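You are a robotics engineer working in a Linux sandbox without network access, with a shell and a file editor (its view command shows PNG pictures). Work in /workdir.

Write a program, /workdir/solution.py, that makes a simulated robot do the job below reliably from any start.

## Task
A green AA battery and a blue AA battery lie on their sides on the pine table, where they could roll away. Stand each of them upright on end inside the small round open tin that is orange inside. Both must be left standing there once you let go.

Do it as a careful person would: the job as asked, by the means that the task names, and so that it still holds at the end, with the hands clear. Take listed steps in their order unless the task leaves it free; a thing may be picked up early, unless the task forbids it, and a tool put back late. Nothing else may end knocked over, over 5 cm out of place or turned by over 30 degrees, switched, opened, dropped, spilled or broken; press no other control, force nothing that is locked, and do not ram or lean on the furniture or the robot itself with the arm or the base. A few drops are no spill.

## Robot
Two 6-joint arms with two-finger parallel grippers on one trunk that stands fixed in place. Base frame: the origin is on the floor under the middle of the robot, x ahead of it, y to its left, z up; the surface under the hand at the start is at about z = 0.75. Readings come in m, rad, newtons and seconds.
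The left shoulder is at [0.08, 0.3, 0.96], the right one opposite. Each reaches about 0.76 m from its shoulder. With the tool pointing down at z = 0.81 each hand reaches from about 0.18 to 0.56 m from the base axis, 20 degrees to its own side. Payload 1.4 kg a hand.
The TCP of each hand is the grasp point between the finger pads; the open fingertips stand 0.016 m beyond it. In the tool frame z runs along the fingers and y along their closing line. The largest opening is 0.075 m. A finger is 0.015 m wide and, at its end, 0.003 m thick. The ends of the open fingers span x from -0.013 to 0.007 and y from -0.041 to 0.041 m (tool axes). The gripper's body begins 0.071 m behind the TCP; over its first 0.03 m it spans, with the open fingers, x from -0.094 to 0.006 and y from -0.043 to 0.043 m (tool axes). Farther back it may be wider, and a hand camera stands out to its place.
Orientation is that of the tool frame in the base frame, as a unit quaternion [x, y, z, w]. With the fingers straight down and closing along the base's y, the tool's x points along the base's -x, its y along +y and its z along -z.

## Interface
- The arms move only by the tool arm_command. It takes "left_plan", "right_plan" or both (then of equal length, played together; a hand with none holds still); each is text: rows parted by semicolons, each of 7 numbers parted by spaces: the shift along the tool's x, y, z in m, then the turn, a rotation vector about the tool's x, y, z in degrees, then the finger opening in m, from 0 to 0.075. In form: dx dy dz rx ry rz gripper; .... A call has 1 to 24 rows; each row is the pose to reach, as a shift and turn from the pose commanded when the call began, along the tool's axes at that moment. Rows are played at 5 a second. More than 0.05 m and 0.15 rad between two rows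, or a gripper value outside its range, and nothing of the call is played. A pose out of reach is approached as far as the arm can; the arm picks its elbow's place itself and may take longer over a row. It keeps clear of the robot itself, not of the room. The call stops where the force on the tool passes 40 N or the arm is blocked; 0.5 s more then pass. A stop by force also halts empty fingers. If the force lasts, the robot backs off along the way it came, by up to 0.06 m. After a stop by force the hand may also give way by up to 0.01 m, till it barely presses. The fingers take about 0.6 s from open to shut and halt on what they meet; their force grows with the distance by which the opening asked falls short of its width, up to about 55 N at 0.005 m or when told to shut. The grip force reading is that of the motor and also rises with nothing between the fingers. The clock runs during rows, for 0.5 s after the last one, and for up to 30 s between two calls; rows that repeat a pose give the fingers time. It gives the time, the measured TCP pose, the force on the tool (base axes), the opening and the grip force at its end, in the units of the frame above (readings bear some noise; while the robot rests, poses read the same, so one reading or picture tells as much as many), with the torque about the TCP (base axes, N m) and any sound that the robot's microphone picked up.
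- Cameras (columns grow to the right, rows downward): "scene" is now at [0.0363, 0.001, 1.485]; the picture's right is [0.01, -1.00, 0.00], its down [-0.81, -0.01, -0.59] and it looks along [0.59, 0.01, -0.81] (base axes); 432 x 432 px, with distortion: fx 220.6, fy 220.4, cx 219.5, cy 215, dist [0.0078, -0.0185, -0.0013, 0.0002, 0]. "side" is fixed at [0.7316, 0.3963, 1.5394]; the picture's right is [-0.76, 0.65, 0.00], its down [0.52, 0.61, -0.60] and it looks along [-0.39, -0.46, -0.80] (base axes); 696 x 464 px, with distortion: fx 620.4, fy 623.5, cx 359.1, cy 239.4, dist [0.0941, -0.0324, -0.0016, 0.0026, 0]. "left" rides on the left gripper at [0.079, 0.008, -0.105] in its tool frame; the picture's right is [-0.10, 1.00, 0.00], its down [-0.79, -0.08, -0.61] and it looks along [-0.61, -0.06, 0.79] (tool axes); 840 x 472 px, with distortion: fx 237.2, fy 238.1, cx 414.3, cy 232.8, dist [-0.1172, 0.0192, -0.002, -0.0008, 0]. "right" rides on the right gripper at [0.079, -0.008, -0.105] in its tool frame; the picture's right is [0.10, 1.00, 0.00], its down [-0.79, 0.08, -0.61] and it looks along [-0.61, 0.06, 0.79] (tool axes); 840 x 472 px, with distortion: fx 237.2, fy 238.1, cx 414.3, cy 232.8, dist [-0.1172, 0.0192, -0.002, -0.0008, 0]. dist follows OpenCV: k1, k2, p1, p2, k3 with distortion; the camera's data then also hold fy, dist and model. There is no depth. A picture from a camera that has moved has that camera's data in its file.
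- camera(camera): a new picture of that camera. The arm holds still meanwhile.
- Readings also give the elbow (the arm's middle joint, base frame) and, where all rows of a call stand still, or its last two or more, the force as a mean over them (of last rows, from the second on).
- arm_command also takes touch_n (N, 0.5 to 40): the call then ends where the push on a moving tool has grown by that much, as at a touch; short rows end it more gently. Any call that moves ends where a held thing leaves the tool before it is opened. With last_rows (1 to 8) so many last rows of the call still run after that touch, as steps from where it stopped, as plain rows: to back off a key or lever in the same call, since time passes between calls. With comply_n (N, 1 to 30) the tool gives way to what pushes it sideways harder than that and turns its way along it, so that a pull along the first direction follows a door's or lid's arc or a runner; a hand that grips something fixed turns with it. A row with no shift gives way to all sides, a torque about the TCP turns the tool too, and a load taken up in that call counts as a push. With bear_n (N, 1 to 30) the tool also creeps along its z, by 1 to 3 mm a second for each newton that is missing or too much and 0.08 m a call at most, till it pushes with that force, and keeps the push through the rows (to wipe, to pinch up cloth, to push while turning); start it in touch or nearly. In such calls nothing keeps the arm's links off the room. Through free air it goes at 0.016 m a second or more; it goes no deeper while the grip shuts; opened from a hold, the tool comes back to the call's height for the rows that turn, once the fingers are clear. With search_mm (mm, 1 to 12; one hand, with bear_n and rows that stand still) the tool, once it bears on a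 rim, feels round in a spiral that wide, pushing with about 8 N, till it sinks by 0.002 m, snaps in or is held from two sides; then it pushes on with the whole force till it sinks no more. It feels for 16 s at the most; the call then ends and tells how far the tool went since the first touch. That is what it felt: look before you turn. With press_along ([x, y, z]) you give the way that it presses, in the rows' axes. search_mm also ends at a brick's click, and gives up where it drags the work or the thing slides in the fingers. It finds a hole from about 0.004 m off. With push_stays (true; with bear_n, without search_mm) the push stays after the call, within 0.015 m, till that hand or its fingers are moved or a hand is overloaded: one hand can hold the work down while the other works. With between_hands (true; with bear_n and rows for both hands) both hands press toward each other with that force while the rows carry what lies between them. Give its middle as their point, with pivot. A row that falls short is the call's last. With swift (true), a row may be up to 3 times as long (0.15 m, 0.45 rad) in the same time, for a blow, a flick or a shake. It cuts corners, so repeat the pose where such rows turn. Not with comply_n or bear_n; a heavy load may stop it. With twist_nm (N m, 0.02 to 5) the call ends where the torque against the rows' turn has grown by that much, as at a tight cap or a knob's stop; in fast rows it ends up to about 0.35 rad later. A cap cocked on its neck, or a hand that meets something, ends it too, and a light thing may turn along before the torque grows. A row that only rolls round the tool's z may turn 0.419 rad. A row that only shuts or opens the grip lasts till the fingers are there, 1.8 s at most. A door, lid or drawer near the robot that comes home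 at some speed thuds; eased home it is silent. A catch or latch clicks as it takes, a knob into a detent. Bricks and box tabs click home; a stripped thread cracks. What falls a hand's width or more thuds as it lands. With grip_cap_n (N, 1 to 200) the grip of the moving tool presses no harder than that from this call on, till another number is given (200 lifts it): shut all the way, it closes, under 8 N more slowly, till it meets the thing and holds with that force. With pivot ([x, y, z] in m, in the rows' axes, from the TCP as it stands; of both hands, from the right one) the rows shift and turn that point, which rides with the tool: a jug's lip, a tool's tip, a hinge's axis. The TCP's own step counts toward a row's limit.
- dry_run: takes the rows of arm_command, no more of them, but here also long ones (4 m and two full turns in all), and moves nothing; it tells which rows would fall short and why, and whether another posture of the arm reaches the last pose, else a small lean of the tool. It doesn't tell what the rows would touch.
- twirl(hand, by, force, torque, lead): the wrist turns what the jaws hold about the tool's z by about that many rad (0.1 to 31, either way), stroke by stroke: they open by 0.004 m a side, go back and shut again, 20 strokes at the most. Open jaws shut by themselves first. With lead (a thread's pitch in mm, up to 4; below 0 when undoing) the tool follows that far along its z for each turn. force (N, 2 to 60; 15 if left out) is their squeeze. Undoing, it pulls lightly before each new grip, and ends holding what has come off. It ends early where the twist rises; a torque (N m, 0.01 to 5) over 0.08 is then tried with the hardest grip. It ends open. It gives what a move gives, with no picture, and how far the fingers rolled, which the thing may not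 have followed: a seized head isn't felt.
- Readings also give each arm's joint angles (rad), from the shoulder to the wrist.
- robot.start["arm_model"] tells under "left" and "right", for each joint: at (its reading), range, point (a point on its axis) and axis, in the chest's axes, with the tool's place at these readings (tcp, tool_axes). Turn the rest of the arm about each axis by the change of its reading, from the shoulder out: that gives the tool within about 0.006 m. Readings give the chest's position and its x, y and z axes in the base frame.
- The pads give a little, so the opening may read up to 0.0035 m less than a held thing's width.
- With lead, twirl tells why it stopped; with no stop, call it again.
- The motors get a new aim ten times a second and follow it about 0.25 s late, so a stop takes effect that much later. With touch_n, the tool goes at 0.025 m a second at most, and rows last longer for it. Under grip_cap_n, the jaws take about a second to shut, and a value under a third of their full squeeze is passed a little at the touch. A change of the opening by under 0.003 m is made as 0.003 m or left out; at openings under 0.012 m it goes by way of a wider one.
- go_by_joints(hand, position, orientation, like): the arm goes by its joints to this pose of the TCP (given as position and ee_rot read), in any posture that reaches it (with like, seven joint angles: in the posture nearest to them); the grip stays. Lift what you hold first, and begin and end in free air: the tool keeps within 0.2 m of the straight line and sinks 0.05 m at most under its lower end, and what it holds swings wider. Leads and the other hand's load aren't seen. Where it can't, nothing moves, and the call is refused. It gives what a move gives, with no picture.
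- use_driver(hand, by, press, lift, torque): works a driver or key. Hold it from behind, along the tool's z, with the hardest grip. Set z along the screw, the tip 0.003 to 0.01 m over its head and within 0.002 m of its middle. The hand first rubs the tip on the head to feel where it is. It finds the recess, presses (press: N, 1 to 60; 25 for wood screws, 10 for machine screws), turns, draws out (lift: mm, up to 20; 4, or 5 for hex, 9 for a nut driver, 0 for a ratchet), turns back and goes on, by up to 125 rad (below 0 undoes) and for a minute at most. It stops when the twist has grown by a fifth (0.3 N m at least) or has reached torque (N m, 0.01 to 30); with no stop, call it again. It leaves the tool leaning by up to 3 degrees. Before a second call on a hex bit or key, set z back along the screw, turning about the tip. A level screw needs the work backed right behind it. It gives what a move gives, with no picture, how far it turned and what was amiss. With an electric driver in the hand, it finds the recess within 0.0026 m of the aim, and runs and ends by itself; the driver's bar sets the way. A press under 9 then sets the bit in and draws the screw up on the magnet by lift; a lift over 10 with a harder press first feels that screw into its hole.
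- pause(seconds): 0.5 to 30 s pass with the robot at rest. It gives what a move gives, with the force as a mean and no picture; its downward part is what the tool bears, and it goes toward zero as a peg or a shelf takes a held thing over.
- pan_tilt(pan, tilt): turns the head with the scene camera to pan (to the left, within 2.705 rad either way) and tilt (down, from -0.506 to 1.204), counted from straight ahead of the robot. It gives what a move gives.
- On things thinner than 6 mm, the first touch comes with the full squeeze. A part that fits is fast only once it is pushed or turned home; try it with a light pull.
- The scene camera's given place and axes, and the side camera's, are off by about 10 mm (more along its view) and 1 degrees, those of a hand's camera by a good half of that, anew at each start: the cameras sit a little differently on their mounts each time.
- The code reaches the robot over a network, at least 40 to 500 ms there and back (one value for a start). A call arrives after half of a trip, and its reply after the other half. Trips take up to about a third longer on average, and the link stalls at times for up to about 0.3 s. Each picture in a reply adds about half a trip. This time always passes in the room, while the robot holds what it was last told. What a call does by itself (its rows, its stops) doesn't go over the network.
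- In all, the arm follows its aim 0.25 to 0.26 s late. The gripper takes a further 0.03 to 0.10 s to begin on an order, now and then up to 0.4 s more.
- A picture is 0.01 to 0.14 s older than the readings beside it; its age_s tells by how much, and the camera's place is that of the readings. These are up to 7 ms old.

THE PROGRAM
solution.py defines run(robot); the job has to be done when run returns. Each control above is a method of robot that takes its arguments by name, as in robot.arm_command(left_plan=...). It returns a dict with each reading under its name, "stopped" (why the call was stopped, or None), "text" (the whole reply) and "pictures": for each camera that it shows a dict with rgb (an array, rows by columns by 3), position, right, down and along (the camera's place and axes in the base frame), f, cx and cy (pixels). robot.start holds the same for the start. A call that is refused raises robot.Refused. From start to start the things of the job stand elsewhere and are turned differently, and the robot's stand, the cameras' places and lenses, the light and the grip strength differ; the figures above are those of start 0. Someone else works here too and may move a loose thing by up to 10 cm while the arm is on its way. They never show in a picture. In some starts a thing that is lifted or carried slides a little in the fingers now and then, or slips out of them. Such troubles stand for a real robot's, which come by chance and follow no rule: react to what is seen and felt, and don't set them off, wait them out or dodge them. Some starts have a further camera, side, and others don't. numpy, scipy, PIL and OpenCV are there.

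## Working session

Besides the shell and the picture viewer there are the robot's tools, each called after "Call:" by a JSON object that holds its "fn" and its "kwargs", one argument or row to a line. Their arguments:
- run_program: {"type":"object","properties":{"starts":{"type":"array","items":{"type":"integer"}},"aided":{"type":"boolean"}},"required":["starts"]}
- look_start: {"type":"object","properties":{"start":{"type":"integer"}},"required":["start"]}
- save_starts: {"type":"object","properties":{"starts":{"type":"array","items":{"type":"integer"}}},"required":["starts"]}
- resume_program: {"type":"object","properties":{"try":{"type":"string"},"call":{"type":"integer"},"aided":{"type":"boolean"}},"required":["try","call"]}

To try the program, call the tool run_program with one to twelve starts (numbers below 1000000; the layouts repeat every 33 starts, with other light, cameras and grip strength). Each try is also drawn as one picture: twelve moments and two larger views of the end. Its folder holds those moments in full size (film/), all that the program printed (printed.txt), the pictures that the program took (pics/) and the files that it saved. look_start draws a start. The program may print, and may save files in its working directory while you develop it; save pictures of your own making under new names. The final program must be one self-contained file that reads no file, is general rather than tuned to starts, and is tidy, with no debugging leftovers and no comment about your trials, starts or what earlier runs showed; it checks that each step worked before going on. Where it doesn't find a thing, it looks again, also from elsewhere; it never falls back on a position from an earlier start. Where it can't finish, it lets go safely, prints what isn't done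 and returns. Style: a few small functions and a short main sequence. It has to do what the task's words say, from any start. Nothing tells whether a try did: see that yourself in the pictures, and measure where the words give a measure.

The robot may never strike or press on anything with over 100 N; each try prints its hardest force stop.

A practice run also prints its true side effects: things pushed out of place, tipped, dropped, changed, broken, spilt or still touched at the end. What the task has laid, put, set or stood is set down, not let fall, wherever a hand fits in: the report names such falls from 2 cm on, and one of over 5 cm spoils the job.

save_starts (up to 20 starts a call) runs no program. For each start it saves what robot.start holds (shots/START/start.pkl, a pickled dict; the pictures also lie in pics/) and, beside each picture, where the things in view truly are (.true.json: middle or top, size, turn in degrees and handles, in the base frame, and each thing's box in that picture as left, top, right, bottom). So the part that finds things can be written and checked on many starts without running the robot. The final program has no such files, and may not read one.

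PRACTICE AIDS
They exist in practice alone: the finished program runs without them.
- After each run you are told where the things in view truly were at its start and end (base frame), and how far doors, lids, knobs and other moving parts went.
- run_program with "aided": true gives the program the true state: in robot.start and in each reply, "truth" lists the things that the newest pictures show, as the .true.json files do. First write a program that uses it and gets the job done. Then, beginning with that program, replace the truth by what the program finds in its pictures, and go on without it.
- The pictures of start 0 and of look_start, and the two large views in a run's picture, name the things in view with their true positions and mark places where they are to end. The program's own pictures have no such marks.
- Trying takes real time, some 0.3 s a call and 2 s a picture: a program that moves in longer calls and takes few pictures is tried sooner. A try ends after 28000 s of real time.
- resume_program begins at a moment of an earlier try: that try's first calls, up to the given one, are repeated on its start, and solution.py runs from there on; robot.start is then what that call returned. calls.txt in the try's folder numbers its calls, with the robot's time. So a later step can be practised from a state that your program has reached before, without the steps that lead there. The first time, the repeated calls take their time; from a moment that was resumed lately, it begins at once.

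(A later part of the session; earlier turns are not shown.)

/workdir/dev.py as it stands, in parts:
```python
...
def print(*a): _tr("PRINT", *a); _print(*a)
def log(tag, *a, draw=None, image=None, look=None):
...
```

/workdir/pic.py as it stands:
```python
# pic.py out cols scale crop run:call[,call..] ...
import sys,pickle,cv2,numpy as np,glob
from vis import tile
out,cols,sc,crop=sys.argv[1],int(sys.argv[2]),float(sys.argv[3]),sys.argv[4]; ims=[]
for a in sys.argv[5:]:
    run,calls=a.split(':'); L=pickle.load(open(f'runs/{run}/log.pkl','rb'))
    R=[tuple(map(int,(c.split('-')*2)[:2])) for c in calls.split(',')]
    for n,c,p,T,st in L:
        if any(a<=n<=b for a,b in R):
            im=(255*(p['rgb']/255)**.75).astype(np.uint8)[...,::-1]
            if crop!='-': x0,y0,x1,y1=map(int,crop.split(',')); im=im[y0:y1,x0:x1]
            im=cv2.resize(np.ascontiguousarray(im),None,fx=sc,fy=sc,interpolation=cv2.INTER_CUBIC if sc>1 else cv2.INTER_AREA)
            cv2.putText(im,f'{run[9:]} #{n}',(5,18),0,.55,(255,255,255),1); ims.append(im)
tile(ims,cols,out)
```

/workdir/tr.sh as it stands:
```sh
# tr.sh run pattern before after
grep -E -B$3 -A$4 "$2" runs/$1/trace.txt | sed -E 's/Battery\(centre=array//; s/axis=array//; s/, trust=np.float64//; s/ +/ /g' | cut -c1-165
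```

Call:
{"fn": "run_program", "kwargs": {
  "starts": [22,23,24,25,26,27,28,29,30,31,32,7],
  "aided": true
}}

```text
start 22: the program ran to its end; ended at 178 s after 189 calls; force stops 0; side effects: none; picture: runs/015_start22/film.png
truly, at the start (base frame, m): rechargeable aa battery middle [0.568, 0.16, 0.757], turned -22.0 degrees; round pick tin middle [0.52, -0.021, 0.84], turned 0.0 degrees; rechargeable aa battery middle [0.413, -0.267, 0.757], turned 139.0 degrees; eraser middle [0.65, 0.199, 0.756], turned 0.0 degrees; lid middle [0.54, -0.021, 0.82], turned 0.0 degrees; tin of toffees middle [0.54, -0.021, 0.788], turned 0.0 degrees; pick tin lid middle [0.7, -0.201, 0.753], turned 0.0 degrees
truly, at the end (base frame, m): rechargeable aa battery middle [0.538, -0.019, 0.858], turned 158.0 degrees; round pick tin middle [0.52, -0.021, 0.84], turned 0.0 degrees; rechargeable aa battery middle [0.508, -0.018, 0.858], turned -147.0 degrees
Setback: the tin is out of reach as the green battery is held
The green battery stands in the tin.
The blue battery stands in the tin.

start 23: the program ran to its end; ended at 131 s after 136 calls; force stops 0; side effects: none; picture: runs/015_start23/film.png
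truly, at the start (base frame, m): rechargeable aa battery middle [0.45, -0.09, 0.757], turned -17.0 degrees; round pick tin middle [0.52, -0.212, 0.84], turned 0.0 degrees; rechargeable aa battery middle [0.488, -0.39, 0.757], turned -68.0 degrees; lid middle [0.54, -0.212, 0.82], turned 0.0 degrees; tin of toffees middle [0.54, -0.212, 0.788], turned 0.0 degrees; pick tin lid middle [0.7, -0.392, 0.753], turned 0.0 degrees; eraser middle [0.65, 0.008, 0.756], turned 0.0 degrees
truly, at the end (base frame, m): rechargeable aa battery middle [0.539, -0.227, 0.858], turned 130.0 degrees; round pick tin middle [0.52, -0.212, 0.84], turned 0.0 degrees; rechargeable aa battery middle [0.509, -0.205, 0.858], turned -170.0 degrees
The green battery stands in the tin.
The blue battery stands in the tin.

start 24: the program ran to its end; ended at 145 s after 144 calls; force stops 0; side effects: none; picture: runs/015_start24/film.png
truly, at the start (base frame, m): rechargeable aa battery middle [0.32, 0.187, 0.757], turned -16.0 degrees; round pick tin middle [0.458, 0.006, 0.84], turned 45.0 degrees; rechargeable aa battery middle [0.582, -0.177, 0.757], turned -112.0 degrees; eraser middle [0.395, 0.253, 0.756], turned 45.0 degrees; lid middle [0.472, 0.02, 0.82], turned 45.0 degrees; tin of toffees middle [0.472, 0.02, 0.788], turned 45.0 degrees; pick tin lid middle [0.713, 0.006, 0.753], turned 45.0 degrees
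truly, at the end (base frame, m): rechargeable aa battery middle [0.476, 0.002, 0.858], turned -102.0 degrees; round pick tin middle [0.458, 0.006, 0.84], turned 45.0 degrees; rechargeable aa battery middle [0.443, 0.005, 0.858], turned -131.0 degrees; eraser middle [0.395, 0.253, 0.756], turned 45.0 degrees
Setback: the green battery is not where it was
The green battery stands in the tin.
The blue battery stands in the tin.

start 25: the program ran to its end; ended at 186 s after 212 calls; force stops 0; side effects: none; picture: runs/015_start25/film.png
truly, at the start (base frame, m): rechargeable aa battery middle [0.467, 0.103, 0.757], turned -174.0 degrees; round pick tin middle [0.57, -0.155, 0.84], turned 0.0 degrees; rechargeable aa battery middle [0.399, -0.441, 0.757], turned 101.0 degrees; lid middle [0.59, -0.155, 0.82], turned 0.0 degrees; tin of toffees middle [0.59, -0.155, 0.788], turned 0.0 degrees; pick tin lid middle [0.75, -0.335, 0.753], turned 0.0 degrees; eraser middle [0.7, 0.065, 0.756], turned 0.0 degrees
truly, at the end (base frame, m): rechargeable aa battery middle [0.575, -0.171, 0.858], turned -151.0 degrees; round pick tin middle [0.556, -0.165, 0.84], turned -3.0 degrees; rechargeable aa battery middle [0.546, -0.162, 0.858], turned -148.0 degrees
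Setback: the tin is out of reach as the green battery is held
The green battery stands in the tin.
The blue battery stands in the tin.

start 26: the program ran to its end; ended at 145 s after 147 calls; force stops 0; side effects: none; picture: runs/015_start26/film.png
truly, at the start (base frame, m): rechargeable aa battery middle [0.339, 0.149, 0.757], turned 8.0 degrees; round pick tin middle [0.57, -0.045, 0.84], turned 0.0 degrees; rechargeable aa battery middle [0.621, -0.188, 0.757], turned 25.0 degrees; lid middle [0.59, -0.045, 0.82], turned 0.0 degrees; tin of toffees middle [0.59, -0.045, 0.788], turned 0.0 degrees; eraser middle [0.7, 0.175, 0.756], turned 0.0 degrees; pick tin lid middle [0.75, -0.225, 0.753], turned 0.0 degrees
truly, at the end (base frame, m): rechargeable aa battery middle [0.59, -0.049, 0.858], turned 84.0 degrees; round pick tin middle [0.57, -0.045, 0.84], turned 0.0 degrees; rechargeable aa battery middle [0.621, -0.188, 0.757], turned 25.0 degrees
Setback: the blue battery is not where it was
Setback: the blue battery is not where it was
Setback: the blue battery is not where it was
Setback: the blue battery is not where it was
Setback: the blue battery is not where it was
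Setback: the blue battery is not where it was
Setback: the blue battery is not where it was
Setback: the blue battery is not where it was
The green battery stands in the tin.
Not done: the blue battery is not seen standing in the tin.

start 27: the program ran to its end; ended at 201 s after 179 calls; force stops 0; side effects: none; picture: runs/015_start27/film.png
truly, at the start (base frame, m): rechargeable aa battery middle [0.528, 0.202, 0.757], turned 87.0 degrees; round pick tin middle [0.568, -0.07, 0.84], turned 0.0 degrees; rechargeable aa battery middle [0.47, -0.194, 0.757], turned 86.0 degrees; lid middle [0.588, -0.07, 0.82], turned 0.0 degrees; tin of toffees middle [0.588, -0.07, 0.788], turned 0.0 degrees; eraser middle [0.698, 0.15, 0.756], turned 0.0 degrees; pick tin lid middle [0.748, -0.25, 0.753], turned 0.0 degrees
truly, at the end (base frame, m): rechargeable aa battery middle [0.585, -0.073, 0.858], turned 143.0 degrees; round pick tin middle [0.568, -0.07, 0.84], turned 0.0 degrees; rechargeable aa battery middle [0.555, -0.067, 0.858], turned -108.0 degrees
Setback: stopped (left hand): the held thing left the tool; the commanded pose is now the measured one
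The green battery stands in the tin.
The blue battery stands in the tin.

start 28: the program ran to its end; ended at 253 s after 247 calls; force stops 0; side effects: cell on the floor; picture: runs/015_start28/film.png
truly, at the start (base frame, m): rechargeable aa battery middle [0.293, 0.261, 0.757], turned -58.0 degrees; round pick tin middle [0.52, 0.124, 0.84], turned 0.0 degrees; rechargeable aa battery middle [0.386, -0.19, 0.757], turned -51.0 degrees; lid middle [0.54, 0.124, 0.82], turned 0.0 degrees; tin of toffees middle [0.54, 0.124, 0.788], turned 0.0 degrees; eraser middle [0.65, 0.344, 0.756], turned 0.0 degrees; pick tin lid middle [0.7, -0.056, 0.753], turned 0.0 degrees
truly, at the end (base frame, m): rechargeable aa battery middle [0.269, 0.088, 0.007], turned 130.0 degrees; round pick tin middle [0.52, 0.124, 0.84], turned 0.0 degrees; rechargeable aa battery middle [0.533, 0.124, 0.858], turned -133.0 degrees
Setback: the green battery is not where it was
Setback: the green battery is not in view
Setback: the green battery is not in view
Setback: the green battery is not in view
Setback: the green battery is not in view
Setback: the green battery is not in view
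Setback: the green battery is not in view
Setback: the green battery is not in view
Not done: the green battery is not seen standing in the tin.
The blue battery stands in the tin.

start 29: the program ran to its end; ended at 202 s after 178 calls; force stops 0; side effects: none; picture: runs/015_start29/film.png
truly, at the start (base frame, m): rechargeable aa battery middle [0.284, 0.082, 0.757], turned -168.0 degrees; round pick tin middle [0.52, -0.1, 0.84], turned 0.0 degrees; rechargeable aa battery middle [0.304, -0.264, 0.757], turned 127.0 degrees; lid middle [0.54, -0.1, 0.82], turned 0.0 degrees; tin of toffees middle [0.54, -0.1, 0.788], turned 0.0 degrees; pick tin lid middle [0.7, -0.28, 0.753], turned 0.0 degrees; eraser middle [0.65, 0.12, 0.756], turned 0.0 degrees
truly, at the end (base frame, m): rechargeable aa battery middle [0.541, -0.106, 0.858], turned 120.0 degrees; round pick tin middle [0.52, -0.1, 0.84], turned 0.0 degrees; rechargeable aa battery middle [0.506, -0.098, 0.858], turned -168.0 degrees
The green battery stands in the tin.
The blue battery stands in the tin.

start 30: the program ran to its end; ended at 112 s after 129 calls; force stops 0; side effects: none; picture: runs/015_start30/film.png
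truly, at the start (base frame, m): rechargeable aa battery middle [0.395, 0.284, 0.757], turned 97.0 degrees; round pick tin middle [0.52, -0.017, 0.84], turned 0.0 degrees; rechargeable aa battery middle [0.392, -0.243, 0.757], turned 176.0 degrees; eraser middle [0.65, 0.203, 0.756], turned 0.0 degrees; lid middle [0.54, -0.017, 0.82], turned 0.0 degrees; tin of toffees middle [0.54, -0.017, 0.788], turned 0.0 degrees; pick tin lid middle [0.7, -0.197, 0.753], turned 0.0 degrees
truly, at the end (base frame, m): rechargeable aa battery middle [0.536, -0.022, 0.858], turned 146.0 degrees; round pick tin middle [0.52, -0.017, 0.84], turned 0.0 degrees; rechargeable aa battery middle [0.508, -0.014, 0.858], turned -162.0 degrees
The green battery stands in the tin.
The blue battery stands in the tin.

start 31: the program ran to its end; ended at 135 s after 128 calls; force stops 0; side effects: none; picture: runs/015_start31/film.png
truly, at the start (base frame, m): rechargeable aa battery middle [0.471, 0.284, 0.757], turned 21.0 degrees; round pick tin middle [0.528, 0.03, 0.84], turned 0.0 degrees; rechargeable aa battery middle [0.447, -0.306, 0.757], turned -95.0 degrees; eraser middle [0.658, 0.25, 0.756], turned 0.0 degrees; lid middle [0.548, 0.03, 0.82], turned 0.0 degrees; tin of toffees middle [0.548, 0.03, 0.788], turned 0.0 degrees; pick tin lid middle [0.708, -0.15, 0.753], turned 0.0 degrees
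truly, at the end (base frame, m): rechargeable aa battery middle [0.543, 0.032, 0.858], turned 127.0 degrees; round pick tin middle [0.528, 0.03, 0.84], turned 0.0 degrees; rechargeable aa battery middle [0.518, 0.032, 0.858], turned -133.0 degrees
The green battery stands in the tin.
The blue battery stands in the tin.

start 32: the program ran to its end; ended at 219 s after 229 calls; force stops 0; side effects: none; picture: runs/015_start32/film.png
truly, at the start (base frame, m): rechargeable aa battery middle [0.472, -0.038, 0.757], turned 4.0 degrees; round pick tin middle [0.52, -0.232, 0.84], turned 0.0 degrees; rechargeable aa battery middle [0.465, -0.391, 0.757], turned 77.0 degrees; lid middle [0.54, -0.232, 0.82], turned 0.0 degrees; tin of toffees middle [0.54, -0.232, 0.788], turned 0.0 degrees; pick tin lid middle [0.7, -0.412, 0.753], turned 0.0 degrees; eraser middle [0.65, -0.012, 0.756], turned 0.0 degrees
truly, at the end (base frame, m): rechargeable aa battery middle [0.534, -0.243, 0.858], turned 156.0 degrees; round pick tin middle [0.52, -0.232, 0.84], turned 0.0 degrees; rechargeable aa battery middle [0.512, -0.224, 0.858], turned 83.0 degrees
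Setback: the tin is out of reach as the green battery is held
The green battery stands in the tin.
The blue battery stands in the tin.

start 7: the program ran to its end; ended at 111 s after 130 calls; force stops 0; side effects: none; picture: runs/015_start7/film.png
truly, at the start (base frame, m): rechargeable aa battery middle [0.547, 0.336, 0.757], turned 88.0 degrees; round pick tin middle [0.57, 0.122, 0.84], turned 0.0 degrees; rechargeable aa battery middle [0.407, -0.186, 0.757], turned 27.0 degrees; pick tin lid middle [0.75, -0.058, 0.753], turned 0.0 degrees
truly, at the end (base frame, m): rechargeable aa battery middle [0.587, 0.124, 0.858], turned 84.0 degrees; round pick tin middle [0.57, 0.122, 0.84], turned 0.0 degrees; rechargeable aa battery middle [0.556, 0.118, 0.858], turned -129.0 degrees
The green battery stands in the tin.
The blue battery stands in the tin.
```

```bash
cd /workdir; sh tr.sh 015_start28 "not where it was" 26 8 | grep -vE "^(tin|swing|scene)"| cut -c1-140; echo; sh tr.sh 015_start26 "not where it was" 8 0 | head -20;  python3 stands.py 'runs/015_*'
```

```text
mount [ 0.0017 0.0029 -0.0023] 0.9531
mount [-0.0059 -0.0021 0.0017] 0.9688
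 #1 l t1.8 [0.3947 0.2983 0.9345] lag [-2.2 -1.1 -5.8] [ 0.1 1. -0.2] F[-2.3, -0.5, -3.0] w0.075 
 #2 l t2.8 [0.394 0.2983 0.9891] lag [-0.7 0.1 -5.1] [-0.1 0.7 0. ] F[-3.8, 1.3, -4.2] w0.075 
 #3 l t4.1 [0.2917 0.4608 0.9945] lag [ 3.2 1.6 -1.4] [ 0.2 0.2 -0.2] F[5.4, 4.1, 2.4] w0.075 
 #4 l t5.4 [0.1359 0.5094 0.9895] lag [ 0.7 2.7 -0.5] [0.1 0.3 0. ] F[2.8, 4.0, 2.1] w0.075 
 #5 r t7.1 [ 0.396 -0.3001 0.9332] lag [-1.2 0.1 -6.5] [-0.1 1. 0. ] F[1.7, -1.1, -2.3] w0.075 
 #6 r t8.2 [ 0.3962 -0.3002 0.9879] lag [-0.1 -0.2 -5.3] [-0. 0.8 0. ] F[-1.6, 0.0, -3.2] w0.075 
 #7 r t9.4 [ 0.2916 -0.462 0.9936] lag [ 2.5 -1.7 -1.7] [-0.2 0.1 0.1] F[3.6, -1.9, 0.5] w0.075 
 #8 r t10.7 [ 0.1363 -0.5097 0.9896] lag [ 1.1 -3. -0.4] [-0. 0.2 -0. ] F[2.5, -4.4, 1.7] w0.075 
 #10 pic scene [[0.293, 0.261, 0.757] y-58.0 t0] [[0.386, -0.19, 0.757] y-51.0 t0]
battery green ([0.3074, 0.244 , 0.7571]), ([ 0.5108, -0.8597, 0. ]), trust=np.float32(0.19895029), score=np.float32(1.009198))
plan left (25, 0, 1) None
 #11 l t13.5 [0.1358 0.509 0.9897] lag [ 0.6 2.3 -0.3] [0. 0.2 0. ] F[1.4, 2.4, 0.9] w0.038 
travel left 0.04 0.025
 #12 l t14.7 [0.2381 0.4603 0.9789] lag [-0.8 -1.5 0.6] [-0.2 -0.7 0.3] F[-4.3, -2.1, -1.7] w0.038 
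 #13 l t16.0 [0.3074 0.3588 0.8875] lag [ 3.6 -1.2 3.4] [-0.3 -1.2 0.4] F[-0.5, 0.5, 2.0] w0.038 
 #14 l t17.2 [0.3052 0.2357 0.8311] lag [ 2.1 -1.8 1.9] [-0.7 -0.7 0.6] F[-0.6, 1.0, 1.9] w0.038 
 #15 pic left [[0.293, 0.261, 0.757] y-58.0 t0] [[0.386, -0.19, 0.757] y-51.0 t0]
seen ([0.2884, 0.26 , 0.7606]), ([ 0.5624, -0.8268, 0. ]), trust=np.float32(0.6431842), score=np.float32(1.4995936))
 #16 l t18.7 [0.2975 0.2455 0.8084] lag [ 1.9 -2.6 2.7] [-0.5 -0.4 -0.5] F[0.9, -1.5, 1.2] w0.038 
 #17 pic left [[0.23, 0.192, 0.757] y-59.0 t108] [[0.386, -0.19, 0.757] y-51.0 t0]
seen ([0.261 , 0.2332, 0.7558]), ([ 0.6107, -0.7919, 0. ]), trust=np.float32(0.66038966), score=np.float32(0.42466873))
PRINT Setback: the green battery is not where it was
 #18 l t20.8 [0.2948 0.2463 0.8597] lag [-2.7 0.8 -3.7] [ 0.2 0.8 -0.4] F[-0.2, -0.4, -1.3] w0.038 heard: thud
 #19 l t22.1 [0.2953 0.246 0.9978] lag [ 0.2 -0.4 -0.5] [-0.7 -0.2 0.4] F[-3.2, 2.7, -1.6] w0.038 
 #20 l t23.5 [0.2603 0.4122 0.9908] lag [ 2.1 1.7 -0.9] [ 0.3 -0.1 -0.2] F[3.8, 0.0, 0.9] w0.038 
 #21 l t24.9 [0.1351 0.509 0.9896] lag [-0.1 2.3 -0.4] [ 0.4 0.3 -0.4] F[1.9, 4.2, 1.8] w0.038 
 #23 pic scene [[0.269, 0.088, 0.007] y130.0 t70] [[0.386, -0.19, 0.757] y-51.0 t0]
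 #24 l t27.5 [0.1355 0.5086 0.9896] lag [ 0.3 1.9 -0.4] [ 0.3 0.2 -0. ] F[0.7, 2.2, 1.4] w0.075 
travel left 0.015 0.015

travel right 0.025 0.025
 #55 r t51.0 [ 0.4286 -0.5171 0.9316] lag [ 1.8 -2.1 7.5] [-0.9 -0.8 0.1] F[-3.7, 2.5, 0.2] w0.038 
 #56 r t52.2 [ 0.6466 -0.2068 0.8386] lag [ 1. 8.4 11.4] [ 0.3 -0.7 0.5] F[-4.8, 0.7, 1.1] w0.038 
 #57 pic right [[0.59, -0.049, 0.858] y84.0 t90] [[0.621, -0.188, 0.757] y25.0 t0]
seen ([ 0.6212, -0.1856, 0.7441]), ([0.9232, 0.3843, 0. ]), trust=np.float32(0.749529), score=np.float32(1.6937624))
 #58 r t53.9 [ 0.6117 -0.1979 0.775 ] lag [-0.8 -0.7 -2.9] [0.1 0.4 0.3] F[4.4, 0.1, 1.6] w0.038 
 #59 pic right [[0.59, -0.049, 0.858] y84.0 t90] [[0.621, -0.188, 0.757] y25.0 t0]
seen ([ 0.6132, -0.1929, 0.7455]), ([0.8722, 0.4892, 0. ]), trust=np.float32(0.8204509), score=np.float32(0.39225048))
PRINT Setback: the blue battery is not where it was
--
travel right 0.025 0.025
 #67 r t63.3 [ 0.4279 -0.5179 0.9313] lag [ 2.1 -3. 8.6] [-1.2 -0.9 0.3] F[-1.6, 2.1, 0.4] w0.038 
 #68 r t64.5 [ 0.6478 -0.2082 0.8395] lag [ 2.7 8.9 12.3] [ 0.1 -1. 0.5] F[-6.4, 0.4, 1.8] w0.038 
 #69 pic right [[0.59, -0.049, 0.858] y84.0 t90] [[0.621, -0.188, 0.757] y25.0 t0]
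seen ([ 0.6209, -0.1869, 0.7444]), ([0.9228, 0.3852, 0. ]), trust=np.float32(0.69108355), score=np.float32(1.6932087))
 #70 r t66.2 [ 0.6096 -0.1999 0.7728] lag [-1. -0.9 -4.5] [0.1 0.4 0.4] F[9.5, 0.9, -3.1] w0.038 
 #71 pic right [[0.59, -0.049, 0.858] y84.0 t90] [[0.621, -0.188, 0.757] y25.0 t0]
seen ([ 0.6161, -0.1924, 0.7445]), ([0.86 , 0.5102, 0. ]), trust=np.float32(0.79499984), score=np.float32(0.4606947))
PRINT Setback: the blue battery is not where it was
--
015_start7 47 looks 4 swing -2 err [-2 0 -1] bat [16 8 52] [17 7 19] [16 7 18] t 89 88 90 tin [0 0] [0 0] 1.04/0.69 0.47/-0.26
015_start7 121 looks 3 swing 3 err [-0 0 -1] bat [-15 6 54] [-13 5 19] [-13 6 18] t 91 90 90 tin [0 0] [0 0] 1.13/0.70 0.89/0.62
015_start22 133 looks 4 swing 3 err [-2 0 -0] bat [11 9 46] [14 12 19] [14 11 18] t 90 91 90 tin [0 0] [0 0] 1.08/0.70 0.50/-0.34
015_start22 180 looks 3 swing 0 err [-1 0 -1] bat [-17 9 51] [-11 9 19] [-8 9 18] t 95 95 90 tin [0 0] [0 0] 1.15/0.70 0.88/0.63
015_start23 80 looks 3 swing 3 err [-1 0 -3] bat [15 4 54] [22 3 20] [24 4 18] t 94 94 90 tin [0 0] [0 0] 1.07/0.70 0.16/-0.26
015_start23 128 looks 6 swing -2 err [0 -0 -1] bat [-8 9 44] [-10 9 19] [-9 9 18] t 92 92 90 tin [0 0] [0 0] 1.07/0.70 0.97/0.66
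015_start24 62 looks 3 swing 0 err [-1 0 -1] bat [13 8 54] [16 7 19] [17 7 18] t 87 88 90 tin [0 0] [0 0] 0.94/0.70 0.32/-0.40
015_start24 135 looks 3 swing 1 err [-1 0 -1] bat [-16 11 54] [-13 8 19] [-12 9 18] t 91 91 90 tin [0 0] [0 0] 0.95/0.70 0.84/0.56
015_start25 145 looks 3 swing -5 err [-1 0 -1] bat [13 -5 50] [18 -11 19] [17 -10 18] t 89 89 90 tin [0 0] [0 0] 1.39/0.69 0.49/-0.34
015_start25 203 looks 3 swing -4 err [-1 -0 -1] bat [-14 12 50] [-11 6 19] [-9 6 18] t 92 93 90 tin [0 0] [0 0] 0.98/0.70 0.93/0.70
015_start26 43 looks 3 swing -3 err [0 1 -1] bat [15 8 54] [18 7 19] [19 7 18] t 93 92 90 tin [0 0] [0 0] 0.98/0.64 0.49/-0.33
015_start27 70 looks 3 swing 1 err [0 -0 -1] bat [13 8 54] [15 9 19] [15 8 18] t 92 91 90 tin [0 0] [0 0] 0.81/0.69 0.45/-0.36
015_start27 160 looks 6 swing -17 err [-0 -0 -0] bat [-14 8 36] [-13 8 19] [-11 8 18] t 92 93 90 tin [0 0] [0 0] 0.95/0.67 0.71/0.22
015_start28 238 looks 3 swing -1 err [0 -0 -0] bat [11 -7 54] [11 -7 19] [10 -8 18] t 90 87 90 tin [0 0] [0 0] 0.53/-0.07 1.07/0.69
015_start29 80 looks 3 swing 5 err [-2 -1 -1] bat [11 10 50] [18 10 19] [20 9 18] t 93 94 90 tin [0 0] [0 0] 1.28/0.57 0.49/-0.32
015_start29 170 looks 3 swing -1 err [0 1 -1] bat [-15 9 55] [-13 8 19] [-12 8 18] t 93 91 90 tin [0 0] [0 0] 1.18/0.70 0.86/0.70
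015_start30 44 looks 3 swing -1 err [-0 0 -1] bat [12 9 53] [15 5 19] [16 5 18] t 95 92 90 tin [0 0] [0 0] 0.83/0.63 0.40/-0.36
015_start30 121 looks 3 swing 1 err [-0 0 -1] bat [-14 10 53] [-10 9 19] [-8 9 18] t 97 95 90 tin [0 0] [0 0] 1.15/0.66 0.81/0.70
015_start31 74 looks 3 swing 1 err [-0 1 -1] bat [10 10 53] [13 9 19] [12 9 18] t 90 89 90 tin [0 0] [0 0] 1.03/0.60 0.47/-0.38
015_start31 120 looks 3 swing 1 err [-1 1 -1] bat [-15 8 51] [-8 8 19] [-7 8 18] t 93 94 90 tin [0 0] [0 0] 1.08/0.70 0.93/0.70
015_start32 130 looks 4 swing 3 err [-1 1 -1] bat [15 9 49] [17 5 19] [17 4 18] t 93 92 90 tin [0 0] [0 0] 1.18/0.70 0.35/-0.33
015_start32 221 looks 3 swing 1 err [-1 1 -1] bat [-17 9 51] [-9 9 19] [-7 9 18] t 90 90 90 tin [0 0] [0 0] 1.06/0.70 0.95/0.70
```

```bash
cd /workdir; grep -m3 "^plan" runs/015_start26/trace.txt | cut -c1-60; python3 pic.py v/a.png 3 1.6 260,110,570,330 015_start26:57,59,71 013_start9:87,89; python3 pic.py v/b.png 2 0.9 - 015_start28:15,17
```

```text
plan left (25, 0, 1) None
plan right (-38, 0, 1) Battery(centre=array([ 0.48  , -0.24 
plan right (-38, 0, 1) Battery(centre=array([ 0.48  , -0.24 
```

View /workdir/v/a.png

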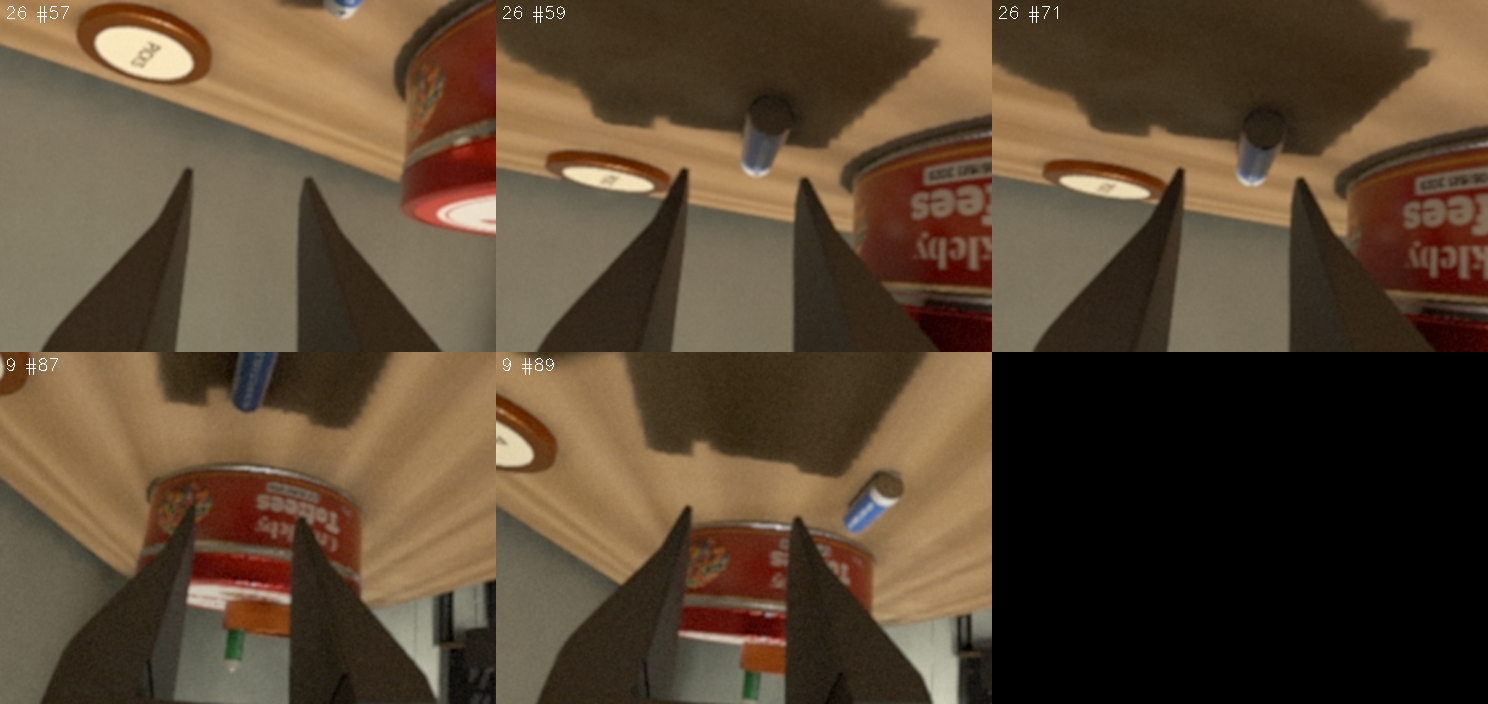

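View /workdir/v/b.png

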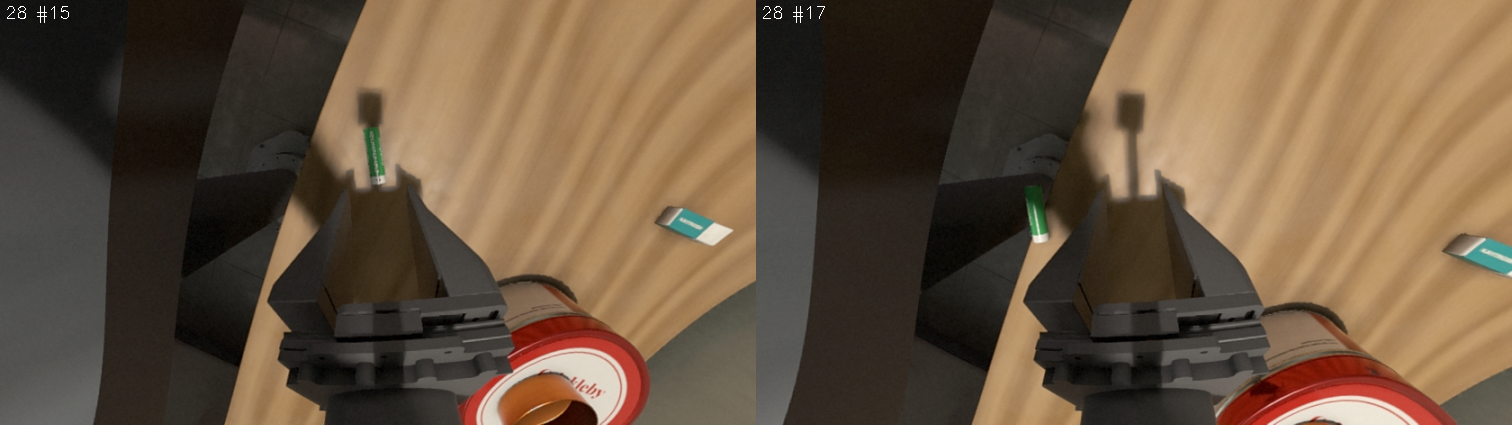

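```bash
cd /workdir; cat > tinmv.py <<'E'
import sys,glob,pickle,numpy as np
for d in sorted(glob.glob(sys.argv[1])):
    last=None
    for n,c,p,T,st in pickle.load(open(d+'/log.pkl','rb')):
        t=[x['centre'] for x in T if x['name']=='round pick tin']
        if t:
            if last and np.linalg.norm(np.subtract(t[0],last[1]))>.0015: print(d,last[0],n,np.round(np.subtract(t[0],last[1])*1e3))
            last=(n,t[0])
E
python3 tinmv.py 'runs/015_*'; for s in 22 32; do sh tr.sh 015_start$s "out of reach" 16 0 | grep -E "^(swing|over)|pic" | cut -c1-130; done;  sh tr.sh 015_start25 "out of reach" 34 0 | cut -c1-130
```

```text
runs/015_start25 80 106 [-14. -10.   0.]
 #56 r t50.9 [0.4159 0.0642 0.786 ] lag [0.2 4.6 7.8] [ 0.9 -0.6 0.1] F[0.8, 3.0, 1.2] w0.0378 
 #57 r t51.6 [0.4151 0.0637 0.78 ] lag [-0.6 4.1 5.8] [ 0.6 -0.4 0.1] F[1.4, 4.7, 0.7] w0.0378 
 #58 r t52.4 [0.4154 0.0629 0.777 ] lag [-0.1 4.3 6.8] [ 0.9 -0.5 0.1] F[0.2, -0.1, 1.5] w0.0378 
 #59 r t53.1 [0.4146 0.0621 0.7739] lag [-0.5 4.1 7.7] [ 0.8 -0.5 0. ] F[-0.2, 1.2, 2.2] w0.0378 
 #60 r t53.9 [0.4149 0.0618 0.7694] lag [-0.2 4. 7.2] [ 0.7 -0.5 0. ] F[-0.2, -0.3, 1.8] w0.0378 
 #61 r t54.6 [0.415 0.0615 0.7661] lag [-0. 3.7 7.9] [ 0.8 -0.5 0. ] F[-1.2, 0.7, 1.8] w0.0378 
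 #62 r t55.4 [0.4147 0.0615 0.7638] lag [-0.1 3.6 9.6] [ 0.6 -0.6 0. ] F[-2.3, -1.4, 3.7] w0.0378 
 #63 r t56.1 [0.4147 0.0615 0.7639] lag [-0.1 3.5 13.7] [ 0.6 -0.7 0.1] F[-0.4, 2.4, 2.3] w0.0378 
 #64 r t56.9 [0.4146 0.0616 0.7634] lag [-0.2 3.6 17.2] [ 0.3 -1. 0.2] F[-4.4, -5.1, 6.4] w0.0382 
 #65 r t57.6 [0.4146 0.0616 0.7631] lag [-0.2 3.6 20.9] [-0.2 -1.4 0.4] F[-6.2, -5.4, 7.1] w0.0382 
 #66 pic right [[0.421, 0.064, 0.757] y151.0 t0] [[0.399, -0.441, 0.757] y101.0 t0]
down ([0.4309, 0.0556, 0.7514]), ([-0.8897, 0.4565, 0. ]), trust=np.float32(1.4303739), score=np.float32(1.4178925)) 0.7509
 #67 r t58.8 [0.4141 0.0581 0.7622] lag [-0.7 0.1 20. ] [-1.2 -1.2 0.1] F[-5.5, -6.1, 6.2] w0.0129 
 #68 r t60.1 [0.4127 0.0548 0.7987] lag [-1.4 -3.3 -8.5] [-1.2 0.2 -0.1] F[-0.1, 0.0, -2.8] w0.0129 
travel right 0.04 0.0151
 #69 r t60.9 [0.41 0.052 0.8095] lag [-3. -2.7 -9.4] [-1.1 0.8 0.1] F[-2.1, -1.3, -2.2] w0.0129 
 #70 r t61.9 [ 0.4767 -0.0235 0.8285] lag [ 1.2 -1.1 -4.8] [-0.6 0.6 -0.2] F[6.0, 5.2, -0.8] w0.0129 
 #71 r t63.0 [ 0.5144 -0.099 0.9834] lag [ 1.9 -0.1 7.2] [ 0.2 -0.9 -0. ] F[2.6, 1.8, 2.2] w0.0129 
 #72 r t64.0 [ 0.523 -0.173 0.976] lag [ 0.8 1. -3.1] [-0.4 0.6 -0.1] F[7.4, 2.2, 0.2] w0.0129 
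 #73 r t64.8 [ 0.5224 -0.1743 0.942 ] lag [ 0.2 -0.3 2.9] [-0.3 0.1 -0.2] F[-0.5, 0.0, 2.3] w0.0129 
 #74 pic right [[0.545, -0.165, 0.941] y-165.0 t138] [[0.399, -0.441, 0.757] y101.0 t0]
swing -50.1803
tin [ 0.002 -0.0108 -0.0137 -0.0476 0.0246 0.0035 -0.0006] 0.6964 0.76
over [-12.1274 41.2896 -1.6697] 0.0678 [ 0.0585 0.0115 -0.002 ] 0.3208247 [ 0.008 -0.0017 0.0541]
 #75 r t67.7 [ 0.5641 -0.1668 0.915 ] lag [-1.2 1.3 5.2] [ 0.1 -0.2 0.6] F[-10.6, -2.9, -2.2] w0.0129 
 #76 pic right [[0.576, -0.159, 0.891] y-178.0 t97] [[0.399, -0.441, 0.757] y101.0 t0]
swing -47.3912
tin [-0.0038 0.0006 0.0066 -0.0185 0.0275 0.0029 -0.0007] 0.5893 0.95
over [ 0.1577 3.1425 -0.0626] 0.0353 [ 0.0172 0.0015 -0.0005] 0.88339806 [ 0.0101 -0.0014 0.0533]
 #77 r t68.8 [ 0.5751 -0.1676 0.9027] lag [-3.1 0.2 -4.3] [-0.5 0.6 0.4] F[1.3, 1.2, -0.8] w0.0129 
 #78 pic right [[0.597, -0.157, 0.892] y-178.0 t95] [[0.399, -0.441, 0.757] y101.0 t0]
swing -49.3112
tin [-0.017 -0.0049 -0.0137 -0.0261 0.0775 0.0036 -0.0004] 0.6071 0.95
over [-0.0122 4.0062 -0.1039] 0.0371 [-0.0052 -0.0015 0.0004] 0.6428676 [ 0.0094 -0.0018 0.0545]
 #79 r t70.1 [ 0.5752 -0.1676 0.9102] lag [4.1 2.2 8.8] [-0. -3.7 0.3] F[-4.1, -0.3, 0.5] w0.0129 right hand out of reach, approac
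 #80 pic right [[0.598, -0.157, 0.904] y-172.0 t97] [[0.399, -0.441, 0.757] y101.0 t0]
swing -50.4205
tin [-0.0009 -0.0006 -0.0015 -0.0311 0.0923 0.0036 -0.0003] 0.6429 0.96
over [-0.9177 6.2253 -0.109 ] 0.0478 [-0.0058 -0.0016 0.0006] 0.50535154 [ 0.0061 -0.002 0.0537]
 #81 r t71.3 [ 0.575 -0.1681 0.914 ] lag [ -0.2 -0.5 -51.2] [-0. -3.9 0.3] F[-3.4, -0.5, 0.3] w0.0129 right hand out of reach, app
travel right 0.04 -0.0101
 #82 r t72.4 [ 0.54 -0.1771 0.9306] lag [3.4 1.2 1.1] [ 0.4 -1.3 -0. ] F[3.0, 1.5, 0.9] w0.0129 
 #83 r t73.6 [ 0.5103 -0.0412 0.9117] lag [-1.2 3.3 -5.6] [ 0.6 0.2 -0. ] F[0.6, -0.2, -2.4] w0.0129 
 #84 r t74.7 [0.403 0.0715 0.8378] lag [-2.6 3.3 3.7] [ 1.1 0.3 -0.1] F[-1.6, -2.1, 0.3] w0.0129 
 #85 r t75.4 [0.4052 0.0716 0.8192] lag [-0.4 3.3 5.1] [ 1.3 0.1 -0.2] F[-0.5, -0.6, 0.9] w0.0129 
 #86 r t76.2 [0.4046 0.0713 0.7997] lag [-1. 3. 5.6] [ 0.9 0. -0.1] F[0.1, -0.4, 1.9] w0.0129 
 #87 r t77.0 [0.4105 0.0698 0.798 ] lag [ 3.8 4.5 20.4] [ 0.9 -2. -0. ] F[-4.9, -9.3, 5.9] w0.0129 
 #88 r t77.7 [0.4105 0.0699 0.7977] lag [ 3.8 4.6 24.1] [ 0.6 -2.2 0.2] F[-2.5, -2.1, 4.8] w0.0129 
 #89 r t78.5 [0.4123 0.07 0.7969] lag [ 5.6 4.7 27.3] [ 0.5 -2.9 0.1] F[-4.8, -6.3, 7.3] w0.0129 
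 #90 r t79.2 [0.4136 0.0717 0.7924] lag [ 6.9 6.4 26.8] [ 0.7 -3.5 0.3] F[-2.9, -3.4, 5.9] w0.0129 
 #91 r t80.0 [0.4118 0.0729 0.7879] lag [ 9.1 9.3 26.3] [ 1.1 -3.7 0.5] F[-3.1, -1.2, 6.4] w0.0129 
 #92 r t80.7 [0.4102 0.0706 0.7789] lag [10.6 9.3 21.3] [ 1.3 -3.7 0.4] F[-0.1, 2.1, 3.2] w0.0129 
 #93 r t81.5 [0.4088 0.0696 0.7746] lag [11.4 9.5 21. ] [ 1.3 -3.7 0.4] F[0.8, 0.8, 3.0] w0.0129 
 #94 r t82.2 [0.4078 0.0703 0.7715] lag [12. 10.9 21.9] [ 1.4 -3.8 0.6] F[0.4, 1.7, 4.2] w0.0129 
 #95 r t83.0 [0.4067 0.0698 0.7674] lag [12. 11.4 21.8] [ 1.7 -4. 0.6] F[1.4, 0.6, 3.9] w0.0129 
 #96 r t83.7 [0.4071 0.0693 0.7658] lag [12.9 11.6 24.2] [ 1.7 -4. 0.6] F[0.9, 1.1, 5.1] w0.0129 
 #97 r t84.5 [0.4068 0.0695 0.7656] lag [12.6 11.8 28. ] [ 1.7 -4.1 0.6] F[-0.5, -0.7, 7.4] w0.0129 
 #98 r t85.8 [0.4052 0.0686 0.7631] lag [11. 10.9 25.5] [ 1.6 -3.7 0.7] F[0.0, 0.7, 6.1] w0.0199 
 #99 r t86.8 [0.4087 0.0744 0.7645] lag [14.5 16.7 26.9] [ 3. -4.9 0.9] F[0.9, 2.2, 3.9] w0.0378 
 #100 r t88.9 [0.406 0.0721 0.8113] lag [-2.7 -2.3 -8.2] [-1.4 0.3 0.5] F[-2.2, -1.9, -1.1] w0.0378 
PRINT Setback: the tin is out of reach as the green battery is held
```

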